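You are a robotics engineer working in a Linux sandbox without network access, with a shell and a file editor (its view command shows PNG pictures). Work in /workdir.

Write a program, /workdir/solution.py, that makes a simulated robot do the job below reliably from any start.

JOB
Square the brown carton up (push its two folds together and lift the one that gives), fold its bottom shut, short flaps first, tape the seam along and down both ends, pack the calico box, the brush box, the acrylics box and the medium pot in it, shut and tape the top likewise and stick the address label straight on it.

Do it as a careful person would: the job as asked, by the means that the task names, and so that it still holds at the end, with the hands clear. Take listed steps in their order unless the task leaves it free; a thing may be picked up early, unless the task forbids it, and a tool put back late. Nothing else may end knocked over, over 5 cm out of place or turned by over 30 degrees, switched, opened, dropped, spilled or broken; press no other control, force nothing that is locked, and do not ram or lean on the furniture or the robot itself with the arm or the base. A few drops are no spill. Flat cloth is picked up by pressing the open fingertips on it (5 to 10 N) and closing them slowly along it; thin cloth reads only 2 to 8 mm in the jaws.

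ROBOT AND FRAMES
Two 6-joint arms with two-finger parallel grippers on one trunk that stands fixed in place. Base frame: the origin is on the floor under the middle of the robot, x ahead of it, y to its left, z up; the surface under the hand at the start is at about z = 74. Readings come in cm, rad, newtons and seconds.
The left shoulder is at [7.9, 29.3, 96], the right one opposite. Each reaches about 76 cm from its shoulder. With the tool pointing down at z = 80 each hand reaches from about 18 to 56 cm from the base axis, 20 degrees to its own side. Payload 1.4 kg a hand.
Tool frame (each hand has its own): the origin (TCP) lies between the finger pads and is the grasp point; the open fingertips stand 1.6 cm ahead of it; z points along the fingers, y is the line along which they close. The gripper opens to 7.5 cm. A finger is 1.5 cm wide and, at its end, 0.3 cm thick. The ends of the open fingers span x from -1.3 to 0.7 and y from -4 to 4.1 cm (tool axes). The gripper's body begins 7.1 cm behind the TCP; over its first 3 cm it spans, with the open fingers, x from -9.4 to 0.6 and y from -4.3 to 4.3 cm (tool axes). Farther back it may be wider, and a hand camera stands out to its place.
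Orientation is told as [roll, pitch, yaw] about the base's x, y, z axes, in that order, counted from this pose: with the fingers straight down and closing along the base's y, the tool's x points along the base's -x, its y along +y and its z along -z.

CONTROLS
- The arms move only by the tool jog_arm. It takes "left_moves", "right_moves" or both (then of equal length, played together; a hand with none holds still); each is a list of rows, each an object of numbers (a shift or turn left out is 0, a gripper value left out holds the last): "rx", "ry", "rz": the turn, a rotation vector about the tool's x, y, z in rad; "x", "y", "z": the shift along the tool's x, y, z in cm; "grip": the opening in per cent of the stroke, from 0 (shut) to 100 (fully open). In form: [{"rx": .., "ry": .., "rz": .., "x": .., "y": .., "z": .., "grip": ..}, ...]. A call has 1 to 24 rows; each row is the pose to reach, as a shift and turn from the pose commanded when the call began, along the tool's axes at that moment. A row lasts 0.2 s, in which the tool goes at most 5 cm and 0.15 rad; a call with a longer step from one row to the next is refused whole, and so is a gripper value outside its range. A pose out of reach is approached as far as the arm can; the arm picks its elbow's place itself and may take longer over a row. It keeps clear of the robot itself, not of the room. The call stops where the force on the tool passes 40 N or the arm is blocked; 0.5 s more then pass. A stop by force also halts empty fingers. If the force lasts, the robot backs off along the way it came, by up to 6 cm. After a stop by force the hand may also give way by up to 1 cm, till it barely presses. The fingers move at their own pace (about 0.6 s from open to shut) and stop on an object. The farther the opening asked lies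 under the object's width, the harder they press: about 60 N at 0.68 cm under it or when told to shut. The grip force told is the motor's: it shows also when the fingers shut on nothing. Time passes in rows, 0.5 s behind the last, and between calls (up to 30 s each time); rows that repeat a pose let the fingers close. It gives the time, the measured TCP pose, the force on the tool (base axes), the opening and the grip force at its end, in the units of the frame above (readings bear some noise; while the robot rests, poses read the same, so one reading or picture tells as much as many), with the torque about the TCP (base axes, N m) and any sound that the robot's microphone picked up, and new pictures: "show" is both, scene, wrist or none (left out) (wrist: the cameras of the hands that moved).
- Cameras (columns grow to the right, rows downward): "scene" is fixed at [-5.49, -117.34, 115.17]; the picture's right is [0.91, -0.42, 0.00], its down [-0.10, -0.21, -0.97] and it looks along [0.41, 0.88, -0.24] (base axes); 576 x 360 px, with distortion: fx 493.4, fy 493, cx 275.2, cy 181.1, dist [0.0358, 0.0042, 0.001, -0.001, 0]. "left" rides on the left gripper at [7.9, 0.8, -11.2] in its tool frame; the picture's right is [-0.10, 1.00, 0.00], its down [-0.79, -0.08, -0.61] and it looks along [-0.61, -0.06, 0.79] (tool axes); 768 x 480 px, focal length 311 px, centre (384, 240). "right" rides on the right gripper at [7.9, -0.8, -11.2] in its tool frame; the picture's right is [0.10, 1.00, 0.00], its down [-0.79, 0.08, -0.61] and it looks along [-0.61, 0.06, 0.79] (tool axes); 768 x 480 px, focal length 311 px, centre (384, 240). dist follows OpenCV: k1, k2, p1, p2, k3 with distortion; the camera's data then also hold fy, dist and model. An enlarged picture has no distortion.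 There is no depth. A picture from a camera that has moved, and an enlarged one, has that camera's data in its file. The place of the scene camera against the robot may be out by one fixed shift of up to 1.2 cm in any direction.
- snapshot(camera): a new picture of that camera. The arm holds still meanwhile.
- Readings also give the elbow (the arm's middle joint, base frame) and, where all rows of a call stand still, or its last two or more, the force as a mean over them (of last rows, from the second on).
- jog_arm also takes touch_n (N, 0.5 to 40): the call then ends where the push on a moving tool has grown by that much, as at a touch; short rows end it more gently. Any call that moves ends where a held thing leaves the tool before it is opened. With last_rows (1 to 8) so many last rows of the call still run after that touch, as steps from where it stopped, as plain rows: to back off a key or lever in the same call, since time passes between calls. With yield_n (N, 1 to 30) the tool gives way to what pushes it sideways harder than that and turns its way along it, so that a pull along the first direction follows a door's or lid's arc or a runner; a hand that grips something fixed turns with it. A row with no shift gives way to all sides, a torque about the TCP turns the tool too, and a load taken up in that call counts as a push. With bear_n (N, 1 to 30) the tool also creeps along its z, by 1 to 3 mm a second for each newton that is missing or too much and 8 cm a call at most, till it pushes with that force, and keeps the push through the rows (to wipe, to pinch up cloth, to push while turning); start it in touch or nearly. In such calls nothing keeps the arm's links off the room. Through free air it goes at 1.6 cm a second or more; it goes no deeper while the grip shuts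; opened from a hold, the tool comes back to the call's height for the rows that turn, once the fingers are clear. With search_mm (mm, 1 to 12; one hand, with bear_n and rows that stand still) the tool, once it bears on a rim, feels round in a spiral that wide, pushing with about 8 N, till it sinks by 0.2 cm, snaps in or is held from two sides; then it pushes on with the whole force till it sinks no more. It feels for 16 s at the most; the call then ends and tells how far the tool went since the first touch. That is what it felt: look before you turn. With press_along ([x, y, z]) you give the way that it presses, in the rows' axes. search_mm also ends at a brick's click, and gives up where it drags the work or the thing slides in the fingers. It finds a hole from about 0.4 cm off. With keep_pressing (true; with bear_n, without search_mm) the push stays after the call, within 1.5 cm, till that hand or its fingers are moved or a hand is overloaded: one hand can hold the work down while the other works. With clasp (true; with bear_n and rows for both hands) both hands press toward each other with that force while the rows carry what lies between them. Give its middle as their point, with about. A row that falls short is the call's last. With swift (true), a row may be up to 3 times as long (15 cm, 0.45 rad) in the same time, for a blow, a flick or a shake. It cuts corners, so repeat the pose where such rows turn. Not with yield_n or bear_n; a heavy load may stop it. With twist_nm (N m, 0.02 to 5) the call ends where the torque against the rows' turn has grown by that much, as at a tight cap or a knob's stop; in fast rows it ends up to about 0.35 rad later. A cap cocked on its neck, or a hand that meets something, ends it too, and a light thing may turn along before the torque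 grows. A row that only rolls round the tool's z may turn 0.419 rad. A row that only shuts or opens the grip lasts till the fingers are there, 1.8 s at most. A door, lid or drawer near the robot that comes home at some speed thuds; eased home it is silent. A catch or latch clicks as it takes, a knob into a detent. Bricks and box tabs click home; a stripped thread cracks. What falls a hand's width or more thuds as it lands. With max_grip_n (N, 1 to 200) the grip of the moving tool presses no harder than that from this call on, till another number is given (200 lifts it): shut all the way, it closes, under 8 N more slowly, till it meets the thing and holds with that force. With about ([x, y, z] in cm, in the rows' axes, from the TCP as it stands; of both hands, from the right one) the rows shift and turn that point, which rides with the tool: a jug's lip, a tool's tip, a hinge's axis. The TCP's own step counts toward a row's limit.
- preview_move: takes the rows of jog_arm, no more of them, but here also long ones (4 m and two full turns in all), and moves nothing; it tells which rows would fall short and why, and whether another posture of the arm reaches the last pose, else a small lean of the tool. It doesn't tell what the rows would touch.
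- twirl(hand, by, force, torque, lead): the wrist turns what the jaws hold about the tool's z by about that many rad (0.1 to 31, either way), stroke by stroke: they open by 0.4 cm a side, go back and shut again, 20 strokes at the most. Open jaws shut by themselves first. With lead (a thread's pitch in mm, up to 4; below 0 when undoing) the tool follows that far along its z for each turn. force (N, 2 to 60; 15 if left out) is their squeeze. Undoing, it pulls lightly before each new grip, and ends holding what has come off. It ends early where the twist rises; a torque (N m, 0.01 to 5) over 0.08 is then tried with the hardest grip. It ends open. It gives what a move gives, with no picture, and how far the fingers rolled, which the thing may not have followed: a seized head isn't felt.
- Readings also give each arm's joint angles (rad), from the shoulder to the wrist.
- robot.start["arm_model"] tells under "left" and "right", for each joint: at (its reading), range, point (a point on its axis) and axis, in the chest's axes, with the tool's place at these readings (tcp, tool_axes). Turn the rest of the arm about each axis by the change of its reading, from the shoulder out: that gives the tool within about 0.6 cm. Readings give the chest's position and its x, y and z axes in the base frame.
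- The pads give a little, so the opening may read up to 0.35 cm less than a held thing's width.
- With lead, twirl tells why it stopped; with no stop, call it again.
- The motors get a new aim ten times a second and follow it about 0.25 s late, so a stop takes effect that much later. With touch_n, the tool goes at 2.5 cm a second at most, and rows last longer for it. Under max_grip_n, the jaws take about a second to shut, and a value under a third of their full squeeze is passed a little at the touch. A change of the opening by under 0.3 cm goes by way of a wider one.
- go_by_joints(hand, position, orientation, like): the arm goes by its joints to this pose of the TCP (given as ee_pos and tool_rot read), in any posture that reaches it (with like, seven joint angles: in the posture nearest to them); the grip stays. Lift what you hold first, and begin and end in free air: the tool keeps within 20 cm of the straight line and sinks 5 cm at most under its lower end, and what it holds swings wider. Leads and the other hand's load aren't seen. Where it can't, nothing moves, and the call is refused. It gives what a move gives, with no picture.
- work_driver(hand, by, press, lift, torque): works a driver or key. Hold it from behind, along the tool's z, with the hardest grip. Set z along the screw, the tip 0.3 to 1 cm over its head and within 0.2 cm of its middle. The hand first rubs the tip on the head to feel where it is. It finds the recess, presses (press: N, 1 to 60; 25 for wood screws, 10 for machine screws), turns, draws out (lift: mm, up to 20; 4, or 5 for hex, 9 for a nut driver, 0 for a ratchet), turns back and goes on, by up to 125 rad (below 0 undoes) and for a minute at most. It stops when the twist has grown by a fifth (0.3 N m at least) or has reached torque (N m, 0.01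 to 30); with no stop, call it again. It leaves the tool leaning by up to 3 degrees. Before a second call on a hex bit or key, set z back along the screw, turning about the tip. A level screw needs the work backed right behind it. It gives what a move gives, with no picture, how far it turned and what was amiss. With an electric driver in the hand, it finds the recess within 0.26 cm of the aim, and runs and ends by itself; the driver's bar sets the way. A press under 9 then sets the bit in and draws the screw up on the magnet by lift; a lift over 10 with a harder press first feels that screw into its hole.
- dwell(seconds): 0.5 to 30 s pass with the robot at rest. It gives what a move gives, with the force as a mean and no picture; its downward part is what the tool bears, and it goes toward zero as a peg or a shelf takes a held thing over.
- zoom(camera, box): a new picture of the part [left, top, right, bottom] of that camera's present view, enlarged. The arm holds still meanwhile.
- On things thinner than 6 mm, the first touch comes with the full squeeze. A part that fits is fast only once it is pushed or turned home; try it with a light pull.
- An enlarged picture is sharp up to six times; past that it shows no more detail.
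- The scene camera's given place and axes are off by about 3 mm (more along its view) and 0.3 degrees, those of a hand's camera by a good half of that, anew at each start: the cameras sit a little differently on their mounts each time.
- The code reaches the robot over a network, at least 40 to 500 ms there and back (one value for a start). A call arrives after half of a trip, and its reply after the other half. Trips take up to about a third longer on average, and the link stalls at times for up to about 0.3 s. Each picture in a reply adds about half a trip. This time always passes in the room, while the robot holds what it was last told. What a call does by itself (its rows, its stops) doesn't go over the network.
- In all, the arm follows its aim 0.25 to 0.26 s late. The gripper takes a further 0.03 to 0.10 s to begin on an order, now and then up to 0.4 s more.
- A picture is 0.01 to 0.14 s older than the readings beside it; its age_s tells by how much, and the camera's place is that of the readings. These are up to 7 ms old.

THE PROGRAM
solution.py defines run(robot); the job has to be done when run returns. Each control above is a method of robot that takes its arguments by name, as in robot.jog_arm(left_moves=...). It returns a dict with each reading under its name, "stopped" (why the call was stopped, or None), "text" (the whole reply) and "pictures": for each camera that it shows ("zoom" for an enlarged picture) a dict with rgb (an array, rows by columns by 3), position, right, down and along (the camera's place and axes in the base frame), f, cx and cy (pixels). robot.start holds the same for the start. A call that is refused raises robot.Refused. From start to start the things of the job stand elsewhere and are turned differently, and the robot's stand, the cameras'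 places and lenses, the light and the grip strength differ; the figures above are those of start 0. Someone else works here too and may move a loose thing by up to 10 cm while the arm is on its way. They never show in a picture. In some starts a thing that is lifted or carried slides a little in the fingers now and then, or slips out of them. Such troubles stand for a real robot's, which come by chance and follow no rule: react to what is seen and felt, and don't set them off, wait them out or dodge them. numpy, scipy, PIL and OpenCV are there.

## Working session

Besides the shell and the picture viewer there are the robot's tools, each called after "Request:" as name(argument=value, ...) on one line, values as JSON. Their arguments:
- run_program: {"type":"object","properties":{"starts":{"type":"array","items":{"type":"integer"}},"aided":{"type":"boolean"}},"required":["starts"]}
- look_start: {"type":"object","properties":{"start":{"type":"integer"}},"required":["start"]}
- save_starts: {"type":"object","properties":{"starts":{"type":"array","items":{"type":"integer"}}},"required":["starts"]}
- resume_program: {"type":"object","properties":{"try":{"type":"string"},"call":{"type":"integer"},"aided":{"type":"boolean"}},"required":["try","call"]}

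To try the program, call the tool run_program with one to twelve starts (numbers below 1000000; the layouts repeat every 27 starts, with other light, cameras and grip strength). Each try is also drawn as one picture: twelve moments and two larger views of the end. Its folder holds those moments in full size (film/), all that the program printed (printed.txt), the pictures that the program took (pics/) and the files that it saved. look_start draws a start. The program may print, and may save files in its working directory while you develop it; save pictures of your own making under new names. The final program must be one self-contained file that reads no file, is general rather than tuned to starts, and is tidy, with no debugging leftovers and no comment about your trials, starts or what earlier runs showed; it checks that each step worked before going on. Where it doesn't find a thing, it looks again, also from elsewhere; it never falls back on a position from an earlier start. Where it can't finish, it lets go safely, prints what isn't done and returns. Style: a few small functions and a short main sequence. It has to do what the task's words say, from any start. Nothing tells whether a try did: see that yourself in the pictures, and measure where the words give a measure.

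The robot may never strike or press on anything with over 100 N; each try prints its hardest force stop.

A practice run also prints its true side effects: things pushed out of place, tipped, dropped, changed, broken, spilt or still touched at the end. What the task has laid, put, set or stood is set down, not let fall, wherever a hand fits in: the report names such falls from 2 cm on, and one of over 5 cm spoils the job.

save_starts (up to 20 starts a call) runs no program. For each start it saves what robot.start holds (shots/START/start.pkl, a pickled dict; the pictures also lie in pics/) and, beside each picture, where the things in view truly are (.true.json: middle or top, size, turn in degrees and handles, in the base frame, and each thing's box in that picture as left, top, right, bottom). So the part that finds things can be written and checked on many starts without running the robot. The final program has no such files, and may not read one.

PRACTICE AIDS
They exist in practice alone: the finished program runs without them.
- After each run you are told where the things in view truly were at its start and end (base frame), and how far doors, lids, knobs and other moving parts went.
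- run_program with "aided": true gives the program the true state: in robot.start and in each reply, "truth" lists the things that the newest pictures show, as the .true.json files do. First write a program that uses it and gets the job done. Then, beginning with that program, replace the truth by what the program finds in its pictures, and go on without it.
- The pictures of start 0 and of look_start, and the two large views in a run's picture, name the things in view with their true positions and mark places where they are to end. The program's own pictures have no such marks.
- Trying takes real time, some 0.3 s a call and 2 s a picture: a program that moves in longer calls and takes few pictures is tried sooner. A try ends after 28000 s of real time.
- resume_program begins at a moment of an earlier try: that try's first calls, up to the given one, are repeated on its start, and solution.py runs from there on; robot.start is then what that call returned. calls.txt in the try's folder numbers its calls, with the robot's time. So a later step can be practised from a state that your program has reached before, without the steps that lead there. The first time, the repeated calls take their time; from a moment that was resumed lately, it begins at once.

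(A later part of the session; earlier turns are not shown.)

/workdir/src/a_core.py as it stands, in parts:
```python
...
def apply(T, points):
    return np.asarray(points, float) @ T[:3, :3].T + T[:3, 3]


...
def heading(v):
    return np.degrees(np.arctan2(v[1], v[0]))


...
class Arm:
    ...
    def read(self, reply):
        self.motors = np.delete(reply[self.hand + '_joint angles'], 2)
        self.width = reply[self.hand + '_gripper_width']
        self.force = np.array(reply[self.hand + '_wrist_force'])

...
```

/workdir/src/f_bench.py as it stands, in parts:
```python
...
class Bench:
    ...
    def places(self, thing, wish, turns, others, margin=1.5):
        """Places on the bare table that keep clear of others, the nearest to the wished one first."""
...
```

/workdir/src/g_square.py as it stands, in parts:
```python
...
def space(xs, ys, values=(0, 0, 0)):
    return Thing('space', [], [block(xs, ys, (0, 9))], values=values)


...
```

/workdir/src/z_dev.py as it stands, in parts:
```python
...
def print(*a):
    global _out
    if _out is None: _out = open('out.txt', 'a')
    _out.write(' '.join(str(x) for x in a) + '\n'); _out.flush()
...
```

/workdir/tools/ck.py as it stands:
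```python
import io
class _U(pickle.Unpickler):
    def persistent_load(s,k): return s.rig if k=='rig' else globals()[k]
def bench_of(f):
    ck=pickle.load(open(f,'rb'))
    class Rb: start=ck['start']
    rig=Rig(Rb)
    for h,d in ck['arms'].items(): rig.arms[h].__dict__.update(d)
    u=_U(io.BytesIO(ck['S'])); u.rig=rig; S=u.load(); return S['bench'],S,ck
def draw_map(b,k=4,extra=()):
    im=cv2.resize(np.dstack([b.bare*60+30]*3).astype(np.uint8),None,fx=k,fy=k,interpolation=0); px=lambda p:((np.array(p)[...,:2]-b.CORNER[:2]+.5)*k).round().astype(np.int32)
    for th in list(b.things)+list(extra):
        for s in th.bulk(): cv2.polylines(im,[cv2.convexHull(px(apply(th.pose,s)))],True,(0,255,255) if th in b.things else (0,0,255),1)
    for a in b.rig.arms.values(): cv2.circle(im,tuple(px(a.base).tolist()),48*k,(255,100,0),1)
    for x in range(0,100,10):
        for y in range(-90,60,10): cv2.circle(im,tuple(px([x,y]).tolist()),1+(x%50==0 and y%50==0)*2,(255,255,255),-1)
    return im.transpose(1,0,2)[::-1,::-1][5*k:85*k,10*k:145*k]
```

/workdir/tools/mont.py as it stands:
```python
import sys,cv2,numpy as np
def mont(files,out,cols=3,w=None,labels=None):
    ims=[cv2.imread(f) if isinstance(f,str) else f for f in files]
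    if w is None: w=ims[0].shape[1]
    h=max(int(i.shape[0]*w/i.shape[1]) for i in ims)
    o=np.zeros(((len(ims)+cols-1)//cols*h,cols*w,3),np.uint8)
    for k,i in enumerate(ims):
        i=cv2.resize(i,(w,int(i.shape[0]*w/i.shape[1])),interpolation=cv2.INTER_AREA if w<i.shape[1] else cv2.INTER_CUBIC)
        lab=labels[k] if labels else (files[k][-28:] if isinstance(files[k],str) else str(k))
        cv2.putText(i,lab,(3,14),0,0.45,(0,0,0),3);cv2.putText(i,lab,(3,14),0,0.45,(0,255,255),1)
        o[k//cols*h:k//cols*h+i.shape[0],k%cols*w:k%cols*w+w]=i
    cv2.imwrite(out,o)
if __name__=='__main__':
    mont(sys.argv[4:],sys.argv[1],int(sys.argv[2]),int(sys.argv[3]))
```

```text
truly, at the start (base frame, cm): brown carton middle [51.6, -11.8, 74.2], turned -82.0 degrees; calico box middle [40.8, 7.6, 75.8], turned 15.0 degrees; brown carton inside top [47.4, -12.4, 81.8], turned -82.0 degrees; brush box middle [40.0, 13.4, 75.0], turned 18.0 degrees; acrylics box middle [36.2, 29.7, 75.7], turned 10.0 degrees; medium pot middle [50.9, 29.8, 75.9], turned -145.0 degrees; address label middle [59.9, 23.5, 81.5], turned -57.0 degrees; brown carton left bottom flap middle [42.9, -9.5, 74.8], turned to 0.0 degrees (shut 90.0, open 0.0); brown carton front bottom flap middle [43.0, -13.0, 74.2], turned to 0.0 degrees (shut 90.0, open 0.0); brown carton back bottom flap middle [45.1, -27.9, 75.1], turned to 0.0 degrees (shut 90.0, open 0.0); brown carton left wall middle [51.1, -8.3, 74.8], turned to 2.0 degrees (shut 90.0, open 0.0); brown carton right bottom flap middle [46.0, -31.3, 74.4], turned to -0.0 degrees (shut 90.0, open 0.0); brown carton back wall middle [53.7, -26.7, 75.1], turned to 178.0 degrees (shut 90.0, open 0.0); brown carton right wall middle [54.2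, -30.2, 74.4], turned to 2.0 degrees (shut 90.0, open 0.0); brown carton left top flap middle [59.2, -7.2, 74.8], turned to 0.0 degrees (shut 90.0, open 0.0); brown carton front top flap middle [60.1, -10.6, 74.2], turned to 0.0 degrees (shut 90.0, open 0.0)
truly, at the end (base frame, cm): brown carton middle [51.6, -11.8, 74.2], turned -82.0 degrees; calico box middle [40.8, 7.6, 75.8], turned 15.0 degrees; brown carton inside top [47.4, -12.4, 81.8], turned -82.0 degrees; brush box middle [40.0, 13.4, 75.0], turned 18.0 degrees; acrylics box middle [36.2, 29.7, 75.7], turned 10.0 degrees; medium pot middle [50.9, 29.8, 75.9], turned -145.0 degrees; address label middle [59.9, 23.5, 81.5], turned -57.0 degrees; red tape gun middle [65.4, -49.7, 76.9], turned 11.0 degrees; brown carton left bottom flap middle [42.9, -9.5, 74.8], turned to 0.0 degrees (shut 90.0, open 0.0); brown carton left wall middle [51.1, -8.3, 74.8], turned to 2.0 degrees (shut 90.0, open 0.0); brown carton front bottom flap middle [43.0, -13.0, 74.2], turned to 0.0 degrees (shut 90.0, open 0.0); brown carton right bottom flap middle [46.0, -31.3, 74.4], turned to -0.0 degrees (shut 90.0, open 0.0); brown carton right wall middle [54.2, -30.2, 74.4], turned to 2.0 degrees (shut 90.0, open 0.0); brown carton back bottom flap middle [45.1, -27.9, 75.1], turned to 0.0 degrees (shut 90.0, open 0.0); brown carton left top flap middle [59.2, -7.2, 74.8], turned to 0.0 degrees (shut 90.0, open 0.0); brown carton back wall middle [53.7, -26.7, 75.1], turned to 178.0 degrees (shut 90.0, open 0.0)
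truly, parts that move: brown carton left bottom flap turns from 90 (shut) to 0 (open) degrees: 0 at the start, 0 to 0 on the way, 0 at the end; brown carton front bottom flap turns from 90 (shut) to 0 (open) degrees: 0 at the start, 0 to 0 on the way, 0 at the end; brown carton back bottom flap turns from 90 (shut) to 0 (open) degrees: 0 at the start, 0 to 0 on the way, 0 at the end; brown carton left wall turns from 90 (shut) to 0 (open) degrees: 2 at the start, 2 to 2 on the way, 2 at the end; brown carton right bottom flap turns from 90 (shut) to 0 (open) degrees: -0 at the start, -0 to -0 on the way, -0 at the end; brown carton back wall turns from 90 (shut) to 0 (open) degrees: 178 at the start, 178 to 178 on the way, 178 at the end; brown carton right wall turns from 90 (shut) to 0 (open) degrees: 2 at the start, 2 to 2 on the way, 2 at the end; brown carton left top flap turns from 90 (shut) to 0 (open) degrees: 0 at the start, 0 to 0 on the way, 0 at the end

start 20: the program ran to its end; ended at 29 s after 21 calls; force stops 0; side effects: none; picture: runs/073_start20/film.png
truly, at the start (base frame, cm): calico box middle [43.7, -6.7, 75.8], turned 16.0 degrees; brown carton inside top [47.4, -23.8, 81.8], turned -74.0 degrees; brush box middle [41.8, 0.1, 75.0], turned 16.0 degrees; acrylics box middle [35.9, 6.2, 75.7], turned 16.0 degrees; medium pot middle [43.7, 17.7, 75.9], turned -92.0 degrees; address label middle [59.6, 4.1, 81.5], turned -74.0 degrees; used flat brush middle [25.1, 47.0, 84.6], turned -45.0 degrees; used round brush middle [24.1, 46.7, 84.1], turned -45.0 degrees; used filbert brush middle [25.2, 48.2, 83.6], turned -45.0 degrees; brown brush pot middle [23.3, 48.8, 80.2], turned -45.0 degrees; brown carton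 left bottom flap middle [42.5, -21.6, 74.8], turned to 0.0 degrees (shut 90.0, open 0.0); brown carton front bottom flap middle [43.1, -25.0, 74.2], turned to 0.0 degrees (shut 90.0, open 0.0); brown carton left wall middle [50.4, -19.3, 74.8], turned to 2.0 degrees (shut 90.0, open 0.0); brown carton back bottom flap middle [47.2, -39.5, 75.1], turned to 0.0 degrees (shut 90.0, open 0.0); brown carton left top flap middle [58.4, -17.0, 74.8], turned to 0.0 degrees (shut 90.0, open 0.0); brown carton right bottom flap middle [48.6, -42.7, 74.4], turned to -0.0 degrees (shut 90.0, open 0.0)
truly, at the end (base frame, cm): brown carton middle [51.4, -22.7, 74.2], turned -74.0 degrees; calico box middle [43.7, -6.7, 75.8], turned 16.0 degrees; brown carton inside top [47.4, -23.8, 81.8], turned -74.0 degrees; brush box middle [41.8, 0.1, 75.0], turned 16.0 degrees; acrylics box middle [35.9, 6.2, 75.7], turned 16.0 degrees; medium pot middle [43.7, 17.7, 75.9], turned -92.0 degrees; address label middle [59.6, 4.1, 81.5], turned -74.0 degrees; brown carton right bottom flap middle [48.6, -42.7, 74.4], turned to -0.0 degrees (shut 90.0, open 0.0); brown carton back bottom flap middle [47.2, -39.5, 75.1], turned to 0.0 degrees (shut 90.0, open 0.0); brown carton right wall middle [56.5, -40.5, 74.4], turned to 2.0 degrees (shut 90.0, open 0.0); brown carton back wall middle [55.5, -37.1, 75.1], turned to 178.0 degrees (shut 90.0, open 0.0); red tape gun middle [65.0, -59.5, 76.9], turned 26.0 degrees; brown carton right top flap middle [64.4, -38.2, 74.4], turned to -0.0 degrees (shut 90.0, open 0.0); brown carton back top flap middle [63.8, -34.7, 75.1], turned to 0.0 degrees (shut 90.0, open 0.0); label feeder middle [63.3, 5.2, 77.7], turned -74.0 degrees; brown carton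 left bottom flap middle [42.5, -21.6, 74.8], turned to 0.0 degrees (shut 90.0, open 0.0)
truly, parts that move: brown carton left bottom flap turns from 90 (shut) to 0 (open) degrees: 0 at the start, 0 to 0 on the way, 0 at the end; brown carton front bottom flap turns from 90 (shut) to 0 (open) degrees: 0 at the start, 0 to 0 on the way, 0 at the end; brown carton left wall turns from 90 (shut) to 0 (open) degrees: 2 at the start, 2 to 2 on the way, 2 at the end; brown carton back bottom flap turns from 90 (shut) to 0 (open) degrees: 0 at the start, 0 to 0 on the way, 0 at the end; brown carton left top flap turns from 90 (shut) to 0 (open) degrees: 0 at the start, 0 to 0 on the way, 0 at the end; brown carton right bottom flap turns from 90 (shut) to 0 (open) degrees: -0 at the start, -0 to -0 on the way, -0 at the end; brown carton front top flap turns from 90 (shut) to 0 (open) degrees: 0 at the start, 0 to 0 on the way, 0 at the end; brown carton back wall turns from 90 (shut) to 0 (open) degrees: 178 at the start, 178 to 178 on the way, 178 at the end

start 23: the program ran to its end; ended at 36 s after 21 calls; force stops 0; side effects: none; picture: runs/073_start23/film.png
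truly, at the start (base frame, cm): brown carton middle [44.6, -17.0, 74.2], turned -91.0 degrees; calico box middle [35.4, 1.9, 75.8], turned 21.0 degrees; brown carton inside top [40.4, -16.9, 81.8], turned -91.0 degrees; brush box middle [34.4, 5.6, 75.0], turned 20.0 degrees; acrylics box middle [27.8, 24.9, 75.7], turned -142.0 degrees; medium pot middle [41.0, 21.2, 75.9], turned 159.0 degrees; address label middle [52.0, 16.0, 81.5], turned -72.0 degrees; brown carton back bottom flap middle [35.8, -31.9, 75.1], turned to 0.0 degrees (shut 90.0, open 0.0); brown carton front bottom flap middle [36.0, -16.9, 74.2], turned to 0.0 degrees (shut 90.0, open 0.0); brown carton left bottom flap middle [36.4, -13.4, 74.8], turned to 0.0 degrees (shut 90.0, open 0.0); brown carton back wall middle [44.5, -32.0, 75.1], turned to 178.0 degrees (shut 90.0, open 0.0); brown carton right bottom flap middle [36.2, -35.4, 74.4], turned to -0.0 degrees (shut 90.0, open 0.0); brown carton left wall middle [44.7, -13.5, 74.8], turned to 2.0 degrees (shut 90.0, open 0.0); brown carton right wall middle [44.4, -35.5, 74.4], turned to 2.0 degrees (shut 90.0, open 0.0); brown carton back top flap middle [53.1, -32.1, 75.1], turned to 0.0 degrees (shut 90.0, open 0.0); brown carton front top flap middle [53.3, -17.1, 74.2], turned to 0.0 degrees (shut 90.0, open 0.0)
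truly, at the end (base frame, cm): brown carton middle [44.6, -17.0, 74.2], turned -91.0 degrees; calico box middle [35.4, 1.9, 75.8], turned 21.0 degrees; brown carton inside top [40.4, -16.9, 81.8], turned -91.0 degrees; brush box middle [34.4, 5.6, 75.0], turned 20.0 degrees; acrylics box middle [27.8, 24.9, 75.7], turned -142.0 degrees; medium pot middle [41.0, 21.2, 75.9], turned 159.0 degrees; address label middle [52.0, 16.0, 81.5], turned -72.0 degrees; red tape gun middle [59.7, -52.6, 76.9], turned 21.0 degrees; brown carton right top flap middle [52.7, -35.6, 74.4], turned to -0.0 degrees (shut 90.0, open 0.0); brown carton right wall middle [44.4, -35.5, 74.4], turned to 2.0 degrees (shut 90.0, open 0.0); brown carton back top flap middle [53.1, -32.1, 75.1], turned to 0.0 degrees (shut 90.0, open 0.0); brown carton back wall middle [44.5, -32.0, 75.1], turned to 178.0 degrees (shut 90.0, open 0.0); brown carton left bottom flap middle [36.4, -13.4, 74.8], turned to 0.0 degrees (shut 90.0, open 0.0); label feeder middle [55.6, 17.2, 77.7], turned -72.0 degrees; brown carton right bottom flap middle [36.2, -35.4, 74.4], turned to -0.0 degrees (shut 90.0, open 0.0); brown carton left wall middle [44.7, -13.5, 74.8], turned to 2.0 degrees (shut 90.0, open 0.0)
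truly, parts that move: brown carton back bottom flap turns from 90 (shut) to 0 (open) degrees: 0 at the start, 0 to 0 on the way, 0 at the end; brown carton front bottom flap turns from 90 (shut) to 0 (open) degrees: 0 at the start, 0 to 0 on the way, 0 at the end; brown carton left bottom flap turns from 90 (shut) to 0 (open) degrees: 0 at the start, 0 to 0 on the way, 0 at the end; brown carton back wall turns from 90 (shut) to 0 (open) degrees: 178 at the start, 178 to 178 on the way, 178 at the end; brown carton right bottom flap turns from 90 (shut) to 0 (open) degrees: -0 at the start, -0 to -0 on the way, -0 at the end; brown carton left wall turns from 90 (shut) to 0 (open) degrees: 2 at the start, 2 to 2 on the way, 2 at the end; brown carton right wall turns from 90 (shut) to 0 (open) degrees: 2 at the start, 2 to 2 on the way, 2 at the end; brown carton back top flap turns from 90 (shut) to 0 (open) degrees: 0 at the start, 0 to 0 on the way, 0 at the end
```

```bash
cd /workdir; cat runs/073*/out.txt | grep -v '^==\|^end' | cut -c1-150; cat > tools/t_lay.py <<'EOF'
exec(open('/workdir/tools/env.py').read()); exec(open('/workdir/tools/ck.py').read())
ims=[]
for f in sorted(glob.glob('runs/073_*/ck_cal.pkl')):
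    b,S,ck=bench_of(f); T=ck['truth']; o=f[14:16]
    for th in b.things[1:]:
        t=T.get({'tape gun':'red tape gun'}.get(th.name,th.name))
        o+=f" {np.linalg.norm(th.values[:2]-t['centre'][:2]):.1f}" if t else ' ?'
    p=apply(b.gun.pose,[-9,-1.7,0])[:2]-[6,-30]; print(o,b.gun.values.round(1),f"r {np.linalg.norm(p):.0f} rel {b.gun.values[2]-heading(p):.0f}",b.carton.values[:4].round(),st:=next(b.places(space((-6, 16), (-7, 12)), (44.3, -15, -42), [0], [b.label])))
    ims.append(draw_map(b,3,[space((-11.35,11.35),(-7.85,7.85),st)]))
cv2.imwrite('tmp/a.png',np.vstack([np.hstack(ims[i:i+3]) for i in range(0,12,3)]))
EOF
sed -i 's/\[20\*k:85\*k,10\*k:125\*k\]/[5*k:85*k,10*k:145*k]/' tools/ck.py; python3 tools/t_lay.py
```

```text
11 0.4 0.3 0.3 0.4 0.3 0.3 [ 65.6 -57.7  29.6] r 62 rel 62 [ 52. -30. -79.   1.] [ 44.3 -15.  -42. ]
13 0.4 0.3 0.2 0.2 0.3 0.2 [ 63.  -60.1  31.3] r 62 rel 67 [ 51. -30. -78.   1.] [ 44.3 -15.  -42. ]
15 0.5 0.2 0.0 0.1 0.0 0.2 [ 63.9 -41.5  32.7] r 54 rel 52 [ 50. -14. -78.   2.] [ 44.3 -15.  -42. ]
18 0.9 0.4 0.2 0.1 0.0 0.3 [ 64.5 -49.3  12. ] r 55 rel 37 [ 52. -19. -82.   2.] [ 45.8 -15.  -42. ]
2/ 0.7 0.1 0.2 0.2 0.4 0.2 [ 58.5 -49.5  38.3] r 53 rel 68 [ 48. -12. -78.   2.] [ 44.3 -15.  -42. ]
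20 0.4 0.2 0.2 0.3 0.3 0.2 [ 65.  -59.9  27.8] r 63 rel 62 [ 53. -30. -74.   2.] [ 44.3 -15.  -42. ]
23 0.6 0.2 0.2 0.1 0.2 0.1 [ 59.2 -52.3  22.7] r 53 rel 54 [ 44. -24. -91.   4.] [ 44.3 -15.  -42. ]
3/ 0.3 0.2 0.2 0.2 0.2 0.2 [ 58.3 -52.7  19.3] r 52 rel 51 [ 47. -19. -77.   1.] [ 44.3 -15.  -42. ]
5/ 0.4 0.2 0.1 0.2 0.1 0.1 [ 59.  -53.9  11.6] r 52 rel 43 [ 47. -23. -98.   1.] [ 44.3 -15.  -42. ]
7/ 0.4 0.1 0.0 0.1 0.1 0.1 [ 65.6 -56.6   8.9] r 59 rel 39 [ 52. -30. -79.   1.] [ 44.3 -15.  -42. ]
8/ 0.3 0.3 0.2 0.2 0.2 0.3 [ 63.9 -52.5  23. ] r 57 rel 52 [ 50. -22. -93.   2.] [ 44.3 -15.  -42. ]
9/ 0.6 0.3 0.2 0.3 0.3 0.3 [ 65.  -56.5  26. ] r 61 rel 58 [ 55. -26. -81.   2.] [ 44.3 -15.  -42. ]
```

View /workdir/tmp/a.png

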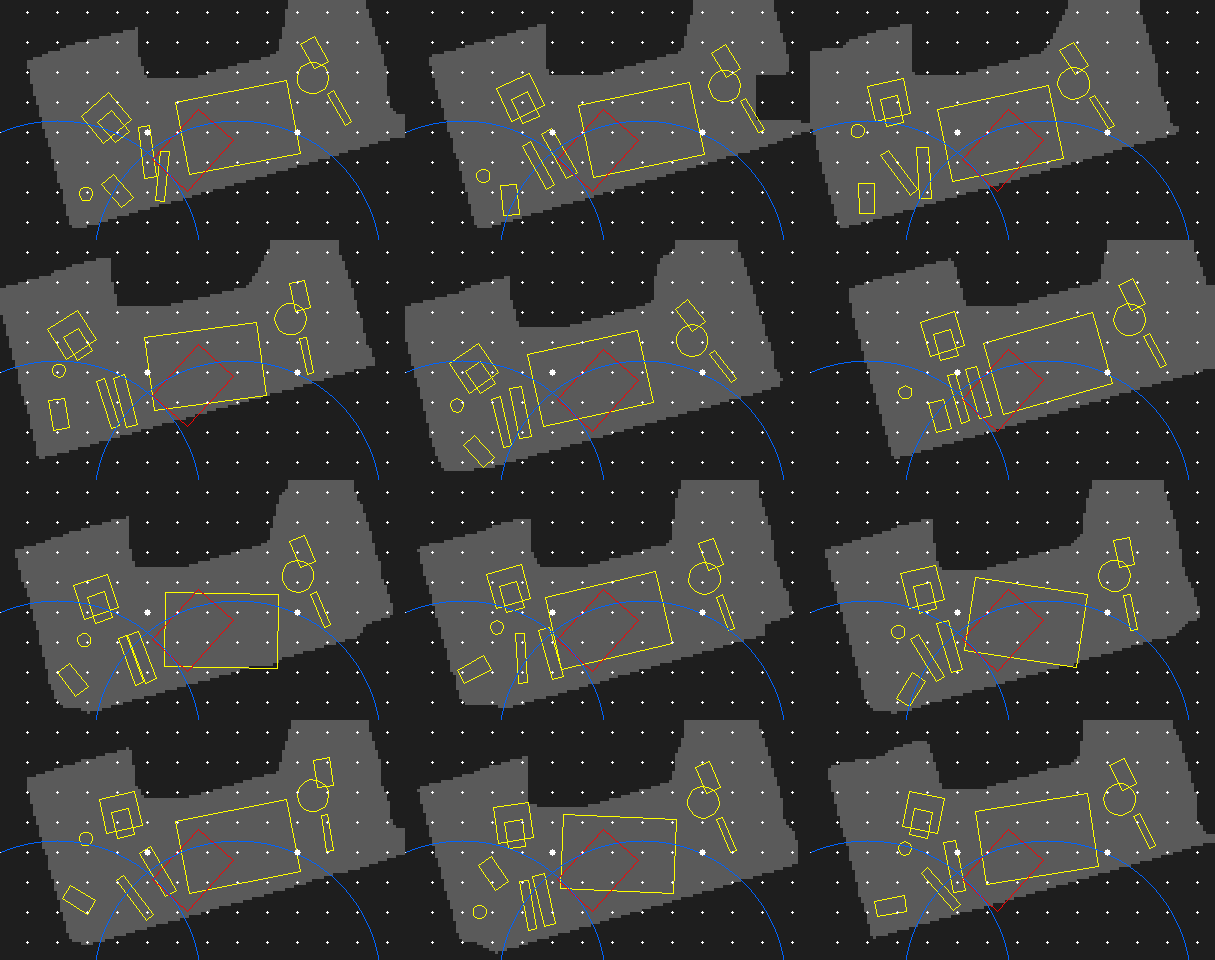

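```bash
cd /workdir && wc -l src/*.py && cat go mk show && cat exp/common.py
```

```text
  377 src/a_core.py
  163 src/b_calib.py
   20 src/c_survey.py
  137 src/d_see.py
  152 src/e_things.py
  137 src/f_bench.py
  154 src/g_square.py
  222 src/h_close.py
  100 src/i_pack.py
  123 src/z_dev.py
 1585 total
#!/bin/bash
# usage: ./go upto [checkpoint [nodry]]
cd /workdir; echo "def experiment(rig,S): steps(rig,S,'$1')" > exp/go.py; shift; ./mk exp/go.py "$@"
#!/bin/bash
# usage: ./mk exp/file.py [checkpoint.pkl]
cd /workdir
{ echo "import os; os.environ['OPENBLAS_NUM_THREADS']='1'"; cat $(ls src/[a-y]_*.py) src/z_dev.py exp/common.py $1; if [ -n "$2" ]; then echo "RESUME='/workdir/$2'"; else echo "RESUME=None"; fi; } > solution.py
python3 -m py_compile solution.py; date +%T
[ -n "$2" ] && [ -z "$3" ] && python3 tools/dry.py
true
#!/bin/bash
# usage: ./show [cols] [width] [glob]  : montage of the last run's views + its log
cd /workdir; n=$(ls -d runs/* | tail -1 | cut -d_ -f1); date +%T
for d in ${n}_*; do echo "## $d"; cat $d/out.txt; done
python3 -c "import cv2,numpy;cv2.imwrite('tmp/a.png',numpy.zeros((20,20),'uint8'))"; f=$(ls ${n}_*/v/${3:-*}.jpg 2>/dev/null); [ -n "$f" ] && python3 tools/mont.py tmp/a.png ${1:-3} ${2:-512} $f
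def TR(k): return G['rec'].truth[k]
def flat_frame():
    # origin: on the table under the front wall's middle; x away from the robot, y to the left
    t=TR('front bottom flap'); c=np.array(TR('brown carton')['centre']); p=np.array(TR('back wall')['pivot'])
    y=unit((c-p)*[1,1,0]); return pose([c[0],c[1],74],np.c_[np.cross(y,[0,0,1]),y,[0,0,1]])
def tipF(arm,F,own=TIP): return apply(inv(F)@arm.pose,own).round(2).tolist()
def cam_at(arm,eye,target):
    best=None
    for a in range(0,360,20):
        z=unit(np.subtract(target,eye)); x=unit(np.cross(z,[np.cos(np.radians(a)),np.sin(np.radians(a)),0]))
        T=pose(eye,np.c_[x,np.cross(z,x),z])@turn('x',-24)@inv(arm.camera); q,room=arm.ik(T)
        low=apply(T,[[0,4,1.6],[0,-4,1.6],[-9.4,5,-7],[-9.4,-5,-7]])
        if low[:,2].min()<82: room-=5
        if best is None or room>best[0]: best=room,T
    print('room',best[0]); return best[1]
def zoomw(tag,arm,at,s=112):
    v=View(G['start']['pictures'][arm.hand],arm); u=v.project(at); u=np.clip(u,[s,s/1.6],[768-s,480-s/1.6])
    p=G['rec'].zoom(camera=arm.hand,box=[float(b) for b in (u[0]-s,u[1]-s/1.6,u[0]+s,u[1]+s/1.6)])['pictures']['zoom']; keep(tag,View(p,arm))
def spit(c,psi): return shift(*c)@turn('z',psi)@turn('y',90)   # z along the axis, x down
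def truthK(end='bottom'):
    T=G['rec'].truth; R=G['rec']
    p={k:np.array(T[f'{k} {end} flap']['pivot']) for k in('left','right','front','back')}; stale=[k for k in p if f'{k} {end} flap' not in R.fresh]
    if stale: print('stale',stale)
    c=(p['left']+p['right'])/2; h=wrap(heading(p['right']-p['left'])+45,180)-45; print('C',c,round(h)); return shift(*c[:2],74)@turn('z',h)
dirn=lambda h,p:(turn('z',h)@turn('y',p))[:3,0]
def onflap(a,r,o): s,c=np.sin(np.radians(a)),np.cos(np.radians(a)); return -r*s+o*c, r*c+o*s
ROLLER=np.array([14.15,-5.05,2.75])
def gunC(x,z,th,y=0): return shift(x,y,z)@turn('y',-th)@pose([0,0,0],np.array([[0,0,-1],[1,0,0],[0,-1,0]]).T)@shift(*-ROLLER)
def gun_truth(): t=TR('red tape gun'); return shift(*t['centre'][:2],74)@turn('z',t['yaw'])
def others():
    R=G['rec']
    for k in R.fresh:
        if 'tape' in k: print('   ',k,{a:b for a,b in R.truth[k].items() if a not in('name','box')})
def roller(C,held):
    R=G['rig'].right; T=inv(C)@R.pose@held; p=apply(T,ROLLER); x=T[:3,0]; z=T[:3,2]
    return f'roller {p} th {np.degrees(np.arctan2(x[0],-x[2])):.0f} axis yaw {np.degrees(np.arcsin(z[0])):.0f} tilt {np.degrees(np.arcsin(z[2])):.0f} felt {R.felt()@C[:3,:3]}'
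def inhand(th,h='right'):
    R=G['rec']
    if th.name not in R.fresh: return '?'
    t=R.truth[th.name]; return _v(apply(inv(G['rig'].arms[h].pose),t['centre']))+f" tilt {t['tilt']}"
def STEPS(rig,S):
    b=lambda:S['bench']
    def cal(): S['bench']=Bench(rig); S['home']=b().gun.values.copy()
    def room(): S['flat'],S['stand']=make_room(b())
    return [('cal',cal),('room',room),('square',lambda:square_up(b(),S['flat'])),('stand',lambda:turn_carton(b(),S['stand'],'bottom up')),('ready',lambda:ready_gun(b())),
      ('fold',lambda:fold_shut(b())),('tape',lambda:tape_seam(b())),('over',lambda:turn_carton(b(),S['stand'],'lying','upright')),('pack',lambda:pack_goods(b())),
      ('fold2',lambda:fold_shut(b())),('tape2',lambda:tape_seam(b())),('label',lambda:stick_label(b())),
      ('back',lambda:carry(b(),b().gun,lambda:b().places(b().gun,S['home'],(0,-8,8),b().others(b().gun),0.5))),('end',lambda:b().travel(**PARK))]
def steps(rig,S,upto='end'):
    L=STEPS(rig,S); names=[n for n,_ in L]
    if 'bench' in S: S.setdefault('home',S['bench'].gun.values.copy())
    for n,f in L[names.index(G['from'])+1 if 'from' in G else 0:names.index(upto)+1]: f(); checkpoint(n)
```

```bash
cd /workdir && cat src/a_core.py
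```

```text
import contextlib
import itertools
import re

import cv2
import numpy as np
from scipy import sparse
from scipy.optimize import least_squares
from scipy.sparse.csgraph import connected_components
from scipy.spatial.transform import Rotation

HANDS = ('left', 'right')
TABLE = 74.0

# ---------------------------------------------------------------- geometry


def turn(axis, degrees):
    """The pose that turns about x, y or z."""
    i, j = {'x': (1, 2), 'y': (2, 0), 'z': (0, 1)}[axis]
    c, s = np.cos(np.radians(degrees)), np.sin(np.radians(degrees))
    T = np.eye(4)
    T[i, i], T[i, j], T[j, i], T[j, j] = c, -s, s, c
    return T


def shift(x=0.0, y=0.0, z=0.0):
    T = np.eye(4)
    T[:3, 3] = x, y, z
    return T


def pose(position, R):
    T = shift(*position)
    T[:3, :3] = R
    return T


def inv(T):
    return pose(-T[:3, :3].T @ T[:3, 3], T[:3, :3].T)


def apply(T, points):
    return np.asarray(points, float) @ T[:3, :3].T + T[:3, 3]


def unit(v):
    return np.asarray(v, float) / np.linalg.norm(v, axis=-1, keepdims=True)


def rotvec(R):
    return Rotation.from_matrix(R[:3, :3]).as_rotvec()


def matrix(vector):
    return cv2.Rodrigues(np.asarray(vector, float))[0]


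def blend(A, B, s):
    return pose(A[:3, 3] * (1 - s) + B[:3, 3] * s, matrix(s * rotvec(B @ inv(A))) @ A[:3, :3])


def gap(A, B):
    """Distance (cm) and angle (degrees) between two poses."""
    cosine = (np.trace(A[:3, :3].T @ B[:3, :3]) - 1) / 2
    return np.linalg.norm(A[:3, 3] - B[:3, 3]), np.degrees(np.arccos(np.clip(cosine, -1, 1)))


def wrap(degrees, period=360.0):
    return (degrees + period / 2) % period - period / 2


def heading(v):
    return np.degrees(np.arctan2(v[1], v[0]))


def toward(bearing, dip):
    return (turn('z', bearing) @ turn('y', dip))[:3, 0]


def on_table(x, y, bearing):
    return shift(x, y, TABLE) @ turn('z', bearing)


def lattice(*axes):
    return np.stack(np.meshgrid(*axes, indexing='ij'), -1).reshape(-1, len(axes)).astype(float)


# ---------------------------------------------------------------- the arms

LIMITS = np.array([[-2.583, 3.019], [-1.536, 2.059], [0.42, 3.054],
                   [-1.536, 1.536], [0.035, 3.107], [-2.059, 2.059]])
FRICTION = np.radians([0.4, 1.25, 1.15, 1.05, 0.9, 0.75])   # how far each joint trails its aim
PLAY = np.radians([0.36, 0.1, 0.06, 0.38, 0.36, 0.87])      # how far each link trails its motor
STIFFNESS = np.array([8000, 8000, 8000, 1000, 1000, 1000])  # N cm per rad
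TIP = np.array([-0.3, 0.0, 1.6])
EDGE = np.array([0.55, 0.0, 1.6])                           # the end of the fingers' straight edge
DOWN = turn('y', 180)
FREE = np.zeros(3)
UP = np.array([0.0, 0.0, 1.0])
PARK = {'left': [-0.3, -0.5, 1.85, 1.2, 1.57, 0], 'right': [-0.45, -0.35, 1.85, 1.2, 1.57, 0]}


def hull(width):
    """Points on the outside of a hand with its jaws so far open."""
    finger = [[x, width / 2 + y, z] for back, y, z in ((-1, 0.3, 1.6), (-2.9, 0.8, -2), (-6, 1.4, -4.5), (-9.4, 2.1, -7))
              for x in (back, 0.6)]
    return np.r_[finger, np.multiply(finger, [1, -1, 1]), lattice((-9.4, -4.4, 0.6), (-4.4, 0, 4.4), (-7.1, -10)),
                 lattice((5, 9.6), (-1.9, 1.9), (-10.4, -12.9)), lattice((-8, -1), (-3.5, 3.5), (-14, -19))]


class Unfinished(Exception):
    """A step of the job could not be done."""


class Arm:
    """One arm's kinematics and what is known of its state."""

    def __init__(self, hand, start):
        self.hand, self.side = hand, 1 if hand == 'right' else -1
        self.base = np.array([6.0, -30.0 * self.side, 96.0])
        self.offset, self.drift, self.tip = np.zeros(6), np.zeros(3), TIP
        self.weight, self.weight_at = 0.0, TIP
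        self.read(start)
        self.sent, self.astray = self.motors, False
        self.relax()
        view = start['pictures'][hand]
        axes = Rotation.from_matrix(np.array([view['right'], view['down'], view['along']]).T)
        self.camera = inv(self.fk(self.motors)) @ pose(view['position'], axes.as_matrix())
        self.grey = np.median(view['rgb'][380:450, 250:500], axis=(0, 1))   # the gripper's own colour

    def read(self, reply):
        self.motors = np.delete(reply[self.hand + '_joint angles'], 2)
        self.width = reply[self.hand + '_gripper_width']
        self.force = np.array(reply[self.hand + '_wrist_force'])

    def relax(self):
        """Aim at where the arm is."""
        self.aim, self.goal = self.motors, self.joints
        self.lead, self.bias, self.give = np.zeros((3, 6))
        self.push = np.zeros(3)

    def row(self, aim, width):
        step = inv(self.fk(self.sent)) @ self.fk(aim)
        row = dict(zip(('x', 'y', 'z', 'rx', 'ry', 'rz'), map(float, np.r_[step[:3, 3], rotvec(step)])))
        return row if width is None else dict(row, grip=float(np.clip(width / 0.075, 0, 100)))

    @property
    def joints(self):
        """The true joint angles: the motors', their zero errors and the gears' play."""
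        return self.motors + self.offset + PLAY * np.tanh((self.motors - self.sent) / 0.01)

    @property
    def pose(self):
        return self.fk(self.joints)

    def chain(self, q):
        """The tool's pose, and a point on and the direction of each joint's axis."""
        d, s = np.degrees(q), self.side
        links = [shift(*self.base + self.drift) @ turn('z', s * d[0]), shift(2) @ turn('y', d[1]),
                 shift(z=26.4) @ turn('y', d[2]), shift(-6, 0, 24.5) @ turn('y', d[3]),
                 shift(z=7.4) @ turn('x', s * (d[4] - 90)), turn('z', s * d[5])]
        frames = np.array(list(itertools.accumulate(links, np.matmul)))
        axes = frames[range(6), :3, [2, 1, 1, 1, 0, 2]] * np.array([s, 1, 1, 1, s, s])[:, None]
        return frames[5] @ shift(4.4, 0, 16.63), frames[:, :3, 3], axes

    def fk(self, q):
        return self.chain(q)[0]

    def ik(self, T):
        """Joint angles for a pose, and the room (rad) left to the nearest limit."""
        wrist = apply(T, [-4.4, 0, -16.63]) - self.base - self.drift
        yaw = np.arctan2(wrist[1], wrist[0])
        R = (turn('z', -np.degrees(yaw)) @ T)[:3, :3]
        pitch = np.arctan2(R[0, 2], R[2, 2]) % (2 * np.pi)
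        bend = -np.arcsin(np.clip(R[1, 2], -1, 1))
        roll = np.arctan2(R[1, 0], R[1, 1])
        r = np.hypot(*wrist[:2]) - 2 - 7.4 * np.sin(pitch)
        z = wrist[2] - 7.4 * np.cos(pitch)
        upper, fore, crook = 26.4, np.hypot(24.5, 6), np.arctan2(6, 24.5)
        cosine = (r * r + z * z - upper ** 2 - fore ** 2) / (2 * upper * fore)
        elbow = np.arccos(np.clip(cosine, -1, 1))
        lift = np.arctan2(r, z) - np.arctan2(fore * np.sin(elbow), upper + fore * np.cos(elbow))
        q = np.array([self.side * yaw, lift, elbow + crook, pitch - lift - elbow - crook,
                      np.pi / 2 + self.side * bend, self.side * roll])
        motors = q - self.offset
        room = min(np.min(motors - LIMITS[:, 0]), np.min(LIMITS[:, 1] - motors))
        return q, room - 3 * max(cosine - 1, 0)

    def vantage(self, target, distance, slope=85, bearing=None):
        """The posture in which the camera sees a point from a distance, as near to that slope as it can."""
        facing = shift(*target) @ turn('z', heading(target - self.base) if bearing is None else bearing)
        sight = self.camera @ turn('x', 15) @ turn('z', -90) @ shift(z=distance)
        options = [(*self.ik(facing @ turn('y', 90 + dip) @ turn('z', roll) @ inv(sight)), abs(dip - slope))
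                   for dip in range(20, 95, 5) for roll in (0, 45, -45, 90, -90)]
        return max(options, key=lambda option: 300 * min(option[1], 0.08) - option[2])[0]

    def within_reach(self, T, room=0.05):
        """A pose, turned outward about the tip as far as the reach demands."""
        tip = apply(T, self.tip)
        axis = unit(np.cross(T[:3, 2], tip - self.base))
        leans = [0] if self.ik(T)[1] > room else np.arange(0, 0.9, 0.025)
        options = {lean: pose(tip, matrix(lean * axis)) @ shift(*-tip) @ T for lean in leans}
        return options[max(leans, key=lambda lean: min(self.ik(options[lean])[1], room) - 0.5 * lean)]

    def posture(self, end):
        """The joint angles nearest to a pose, or to other joint angles, within the limits."""
        return np.clip(self.ik(self.within_reach(end))[0] if np.ndim(end) == 2 else end, *LIMITS.T + self.offset)

    def route(self, end, over):
        """Postures that take the hand up to a height over the table, across and down to an end."""
        def raised(q, share=1.0):
            rise = TABLE + over - apply(self.fk(q), hull(self.width))[:, 2].min()
            return self.posture(shift(z=share * rise) @ self.fk(q)) if share * rise > 0 else q
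        end, shares = self.posture(end), (0, 0.2, 0.4, 0.7)
        return np.array([raised(self.goal, s) for s in shares] + [raised(q) for q in np.linspace(self.goal, end, 7)]
                        + [raised(end, s) for s in shares[::-1]])

    def stages(self, way):
        """The (pose, push) pairs of a way, from the present goal on."""
        stages = [(self.fk(self.goal), self.push)]
        for stage in way if isinstance(way, list) else [way]:
            T, push = stage if isinstance(stage, tuple) else (stage, stages[-1][1])
            stages.append((T, np.array(push, float)))
        return stages

    def aim_for(self, q, push):
        """The motors' aim that takes the joints on to q against their friction."""
        self.push = push
        most, give = FRICTION + PLAY, self.strain(q)
        self.lead = np.clip(self.lead + 4 * (q - self.goal) + give - self.give, -most, most)
        self.goal, self.give = q, give
        aim = q - self.offset + self.lead + self.bias + give
        return np.clip(aim, LIMITS[:, 0] + 0.01, LIMITS[:, 1] - 0.01)

    def strain(self, q):
        """How far the soft joints give under the load and under the push that the tip is to exert."""
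        T, points, axes = self.chain(q)
        return (np.cross(axes, apply(T, self.tip) - points) @ self.push
                + np.cross(axes, apply(T, self.weight_at) - points)[:, 2] * self.weight) / STIFFNESS

    def felt(self):
        """The push that the tip exerts, told by how far the joints are off their aims."""
        T, points, axes = self.chain(self.joints)
        give = np.cross(axes, apply(T, self.tip) - points) / STIFFNESS[:, None]
        extra = self.sent - self.motors - self.strain(self.joints) - self.lead * FRICTION / (FRICTION + PLAY)
        return self.push + np.linalg.lstsq(give / FRICTION[:, None], extra / FRICTION, rcond=None)[0]


class Rig:
    """Moves the hands along paths of true poses and takes pictures."""

    def __init__(self, robot):
        self.robot = robot
        self.arms = {hand: Arm(hand, robot.start) for hand in HANDS}
        self.left, self.right = self.arms['left'], self.arms['right']
        self.reply = robot.start

    def free_arms(self):
        return [arm for arm in self.arms.values() if not (arm.weight or arm.push.any())]

    def play(self, aims, grips=None, **options):
        """Run rows of motor aims, with jaw widths spread over them; tells what blocked the robot, or None."""
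        count = max(map(len, aims.values()))
        rows = [{hand: [aims[hand][i] if hand in aims else arm.aim, None] for hand, arm in self.arms.items()}
                for i in range(count)]
        for hand, widths in (grips or {}).items():
            widths = np.atleast_1d(widths)
            for row, s in zip(rows, np.linspace(0, 1, count)):
                row[hand][1] = np.interp(s, np.linspace(0, 1, len(widths)), widths)
        for hand, arm in self.arms.items():
            arm.aim = rows[-1][hand][0]
        while rows:
            rows = self.subdivide(rows)
            hands = [hand for hand, arm in self.arms.items() if hand in aims or np.any(arm.sent != arm.aim)]
            stopped = self.send(rows[:24], hands, **options)
            if not stopped:
                rows = rows[24:]
            elif 'left the tool' in stopped:
                done = re.search(r'row (\d+)', stopped)
                rows = rows[min(int(done[1]) if done else 24, len(rows)) - 1:]
            else:
                for hand in aims:
                    self.arms[hand].relax()
                return stopped
        return None

    def send(self, rows, hands, **options):
        moves = {hand + '_moves': [self.arms[hand].row(*row[hand]) for row in rows] for hand in hands}
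        self.reply = self.robot.jog_arm(**moves, **options)
        stopped, short = self.reply['stopped'], 'out of reach' in self.reply['text']
        for hand, arm in self.arms.items():
            arm.read(self.reply)
            arm.sent = arm.motors if stopped else rows[-1][hand][0]
            arm.astray = not stopped and (arm.astray or short and hand in hands)
            if arm.astray:
                self.anchor(arm)
        return stopped or ('out of reach' if short else None)

    def anchor(self, arm):
        """Rows that fall short leave the commanded pose unknown: make it the measured one."""
        arm.sent = arm.motors + arm.give + arm.lead / 2
        position, orientation, like = (self.reply[arm.hand + key] for key in ('_ee_pos', '_tool_rot', '_joint angles'))
        with contextlib.suppress(self.robot.Refused):
            self.robot.go_by_joints(hand=arm.hand, position=position, orientation=orientation, like=like)
            arm.sent, arm.astray = arm.motors, False

    def subdivide(self, rows):
        """Split rows that are longer than the controller allows."""
        short, last = [], {hand: arm.sent for hand, arm in self.arms.items()}
        for row in rows:
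            gaps = [gap(arm.fk(last[hand]), arm.fk(row[hand][0])) for hand, arm in self.arms.items()]
            n = int(np.max(np.array(gaps) / [4.6, 7.9])) + 1
            short += [{hand: [q + (last[hand] - q) * i / n, width] for hand, (q, width) in row.items()}
                      for i in reversed(range(n))]
            last = {hand: row[hand][0] for hand in row}
        return short

    def run_joints(self, paths, grips=None, hold=1, **options):
        aims = {hand: [self.arms[hand].aim_for(*step) for step in path] for hand, path in paths.items()}
        return self.play({hand: a + a[-1:] * hold for hand, a in aims.items()}, grips, **options)

    def move(self, left=None, right=None, speed=15.0, **options):
        """Straight moves through a stage or a list of stages; two lists run in step.

        A stage is a pose, or a pose and the push that the tip is to exert there."""
        ways = {hand: self.arms[hand].stages(way) for hand, way in zip(HANDS, (left, right)) if way is not None}
        paths = {hand: [] for hand in ways}
        for k in range(1, max(map(len, ways.values()))):
            legs = {hand: way[k - 1] + way[k] for hand, way in ways.items()}
            sizes = np.array([(*gap(A, B), np.linalg.norm(b - a)) for A, a, B, b in legs.values()])
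            n = int(np.max(sizes / [0.2 * speed, min(7.0, 0.8 * speed), 2.1])) + 1
            for (hand, (A, a, B, b)), s in itertools.product(legs.items(), np.arange(1, n + 1) / n):
                paths[hand].append((self.arms[hand].posture(blend(A, B, s)), a + s * (b - a)))
        return self.run_joints(paths, **options)

    def swing(self, left=None, right=None, over=0.0, **options):
        """Moves by the joints to poses or joint angles, keeping so high over the table on the way."""
        routes = {hand: self.arms[hand].route(end, over) for hand, end in zip(HANDS, (left, right)) if end is not None}
        gone = {hand: np.r_[0, np.abs(np.diff(route, axis=0)).max(1).cumsum()] for hand, route in routes.items()}
        shares = np.sin(np.linspace(0, np.pi / 2, int(max(g[-1] for g in gone.values()) / 0.2) + 3)[1:]) ** 2
        paths = {hand: np.transpose([np.interp(shares * gone[hand][-1], gone[hand], joint) for joint in route.T])
                 for hand, route in routes.items()}
        for hand in paths:
            self.arms[hand].bias = np.zeros(6)
        return self.run_joints({hand: [(q, FREE) for q in path] for hand, path in paths.items()}, **options)

    def settle(self, *hands, within=0.2, tries=3):
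        """Correct what friction and load leave between the hands and their goals."""
        for _ in range(tries):
            aims = {}
            for hand in hands:
                arm = self.arms[hand]
                distance, angle = gap(arm.pose, arm.fk(arm.goal))
                if distance > within or angle > 6 * within:
                    miss = arm.goal - arm.joints
                    miss[(np.abs(miss) < 0.002) | (np.abs(arm.aim[:, None] - LIMITS).min(1) < 0.011)] = 0
                    arm.lead = np.where(miss == 0, arm.lead, np.sign(miss) * (FRICTION + PLAY))
                    arm.bias = arm.bias + 0.8 * miss
                    aims[hand] = [arm.aim_for(arm.goal, arm.push)] * 2
            if not aims:
                return
            self.play(aims)

    def grip(self, force=200, **widths):
        return self.play({hand: [self.arms[hand].aim] * 2 for hand in widths}, widths, max_grip_n=force)

    def look(self, camera):
        picture = self.robot.snapshot(camera=camera)['pictures'][camera]
        return View(picture, self.arms.get(camera))


def hand_at(point, along, camera_side, own=TIP):
    """The tool pose with its own point at a point, the fingers along one way and the camera on another side."""
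    z = unit(along)
    y = unit(np.cross(z, camera_side))
    return pose(point, np.c_[np.cross(y, z), y, z]) @ shift(*-np.asarray(own))
```

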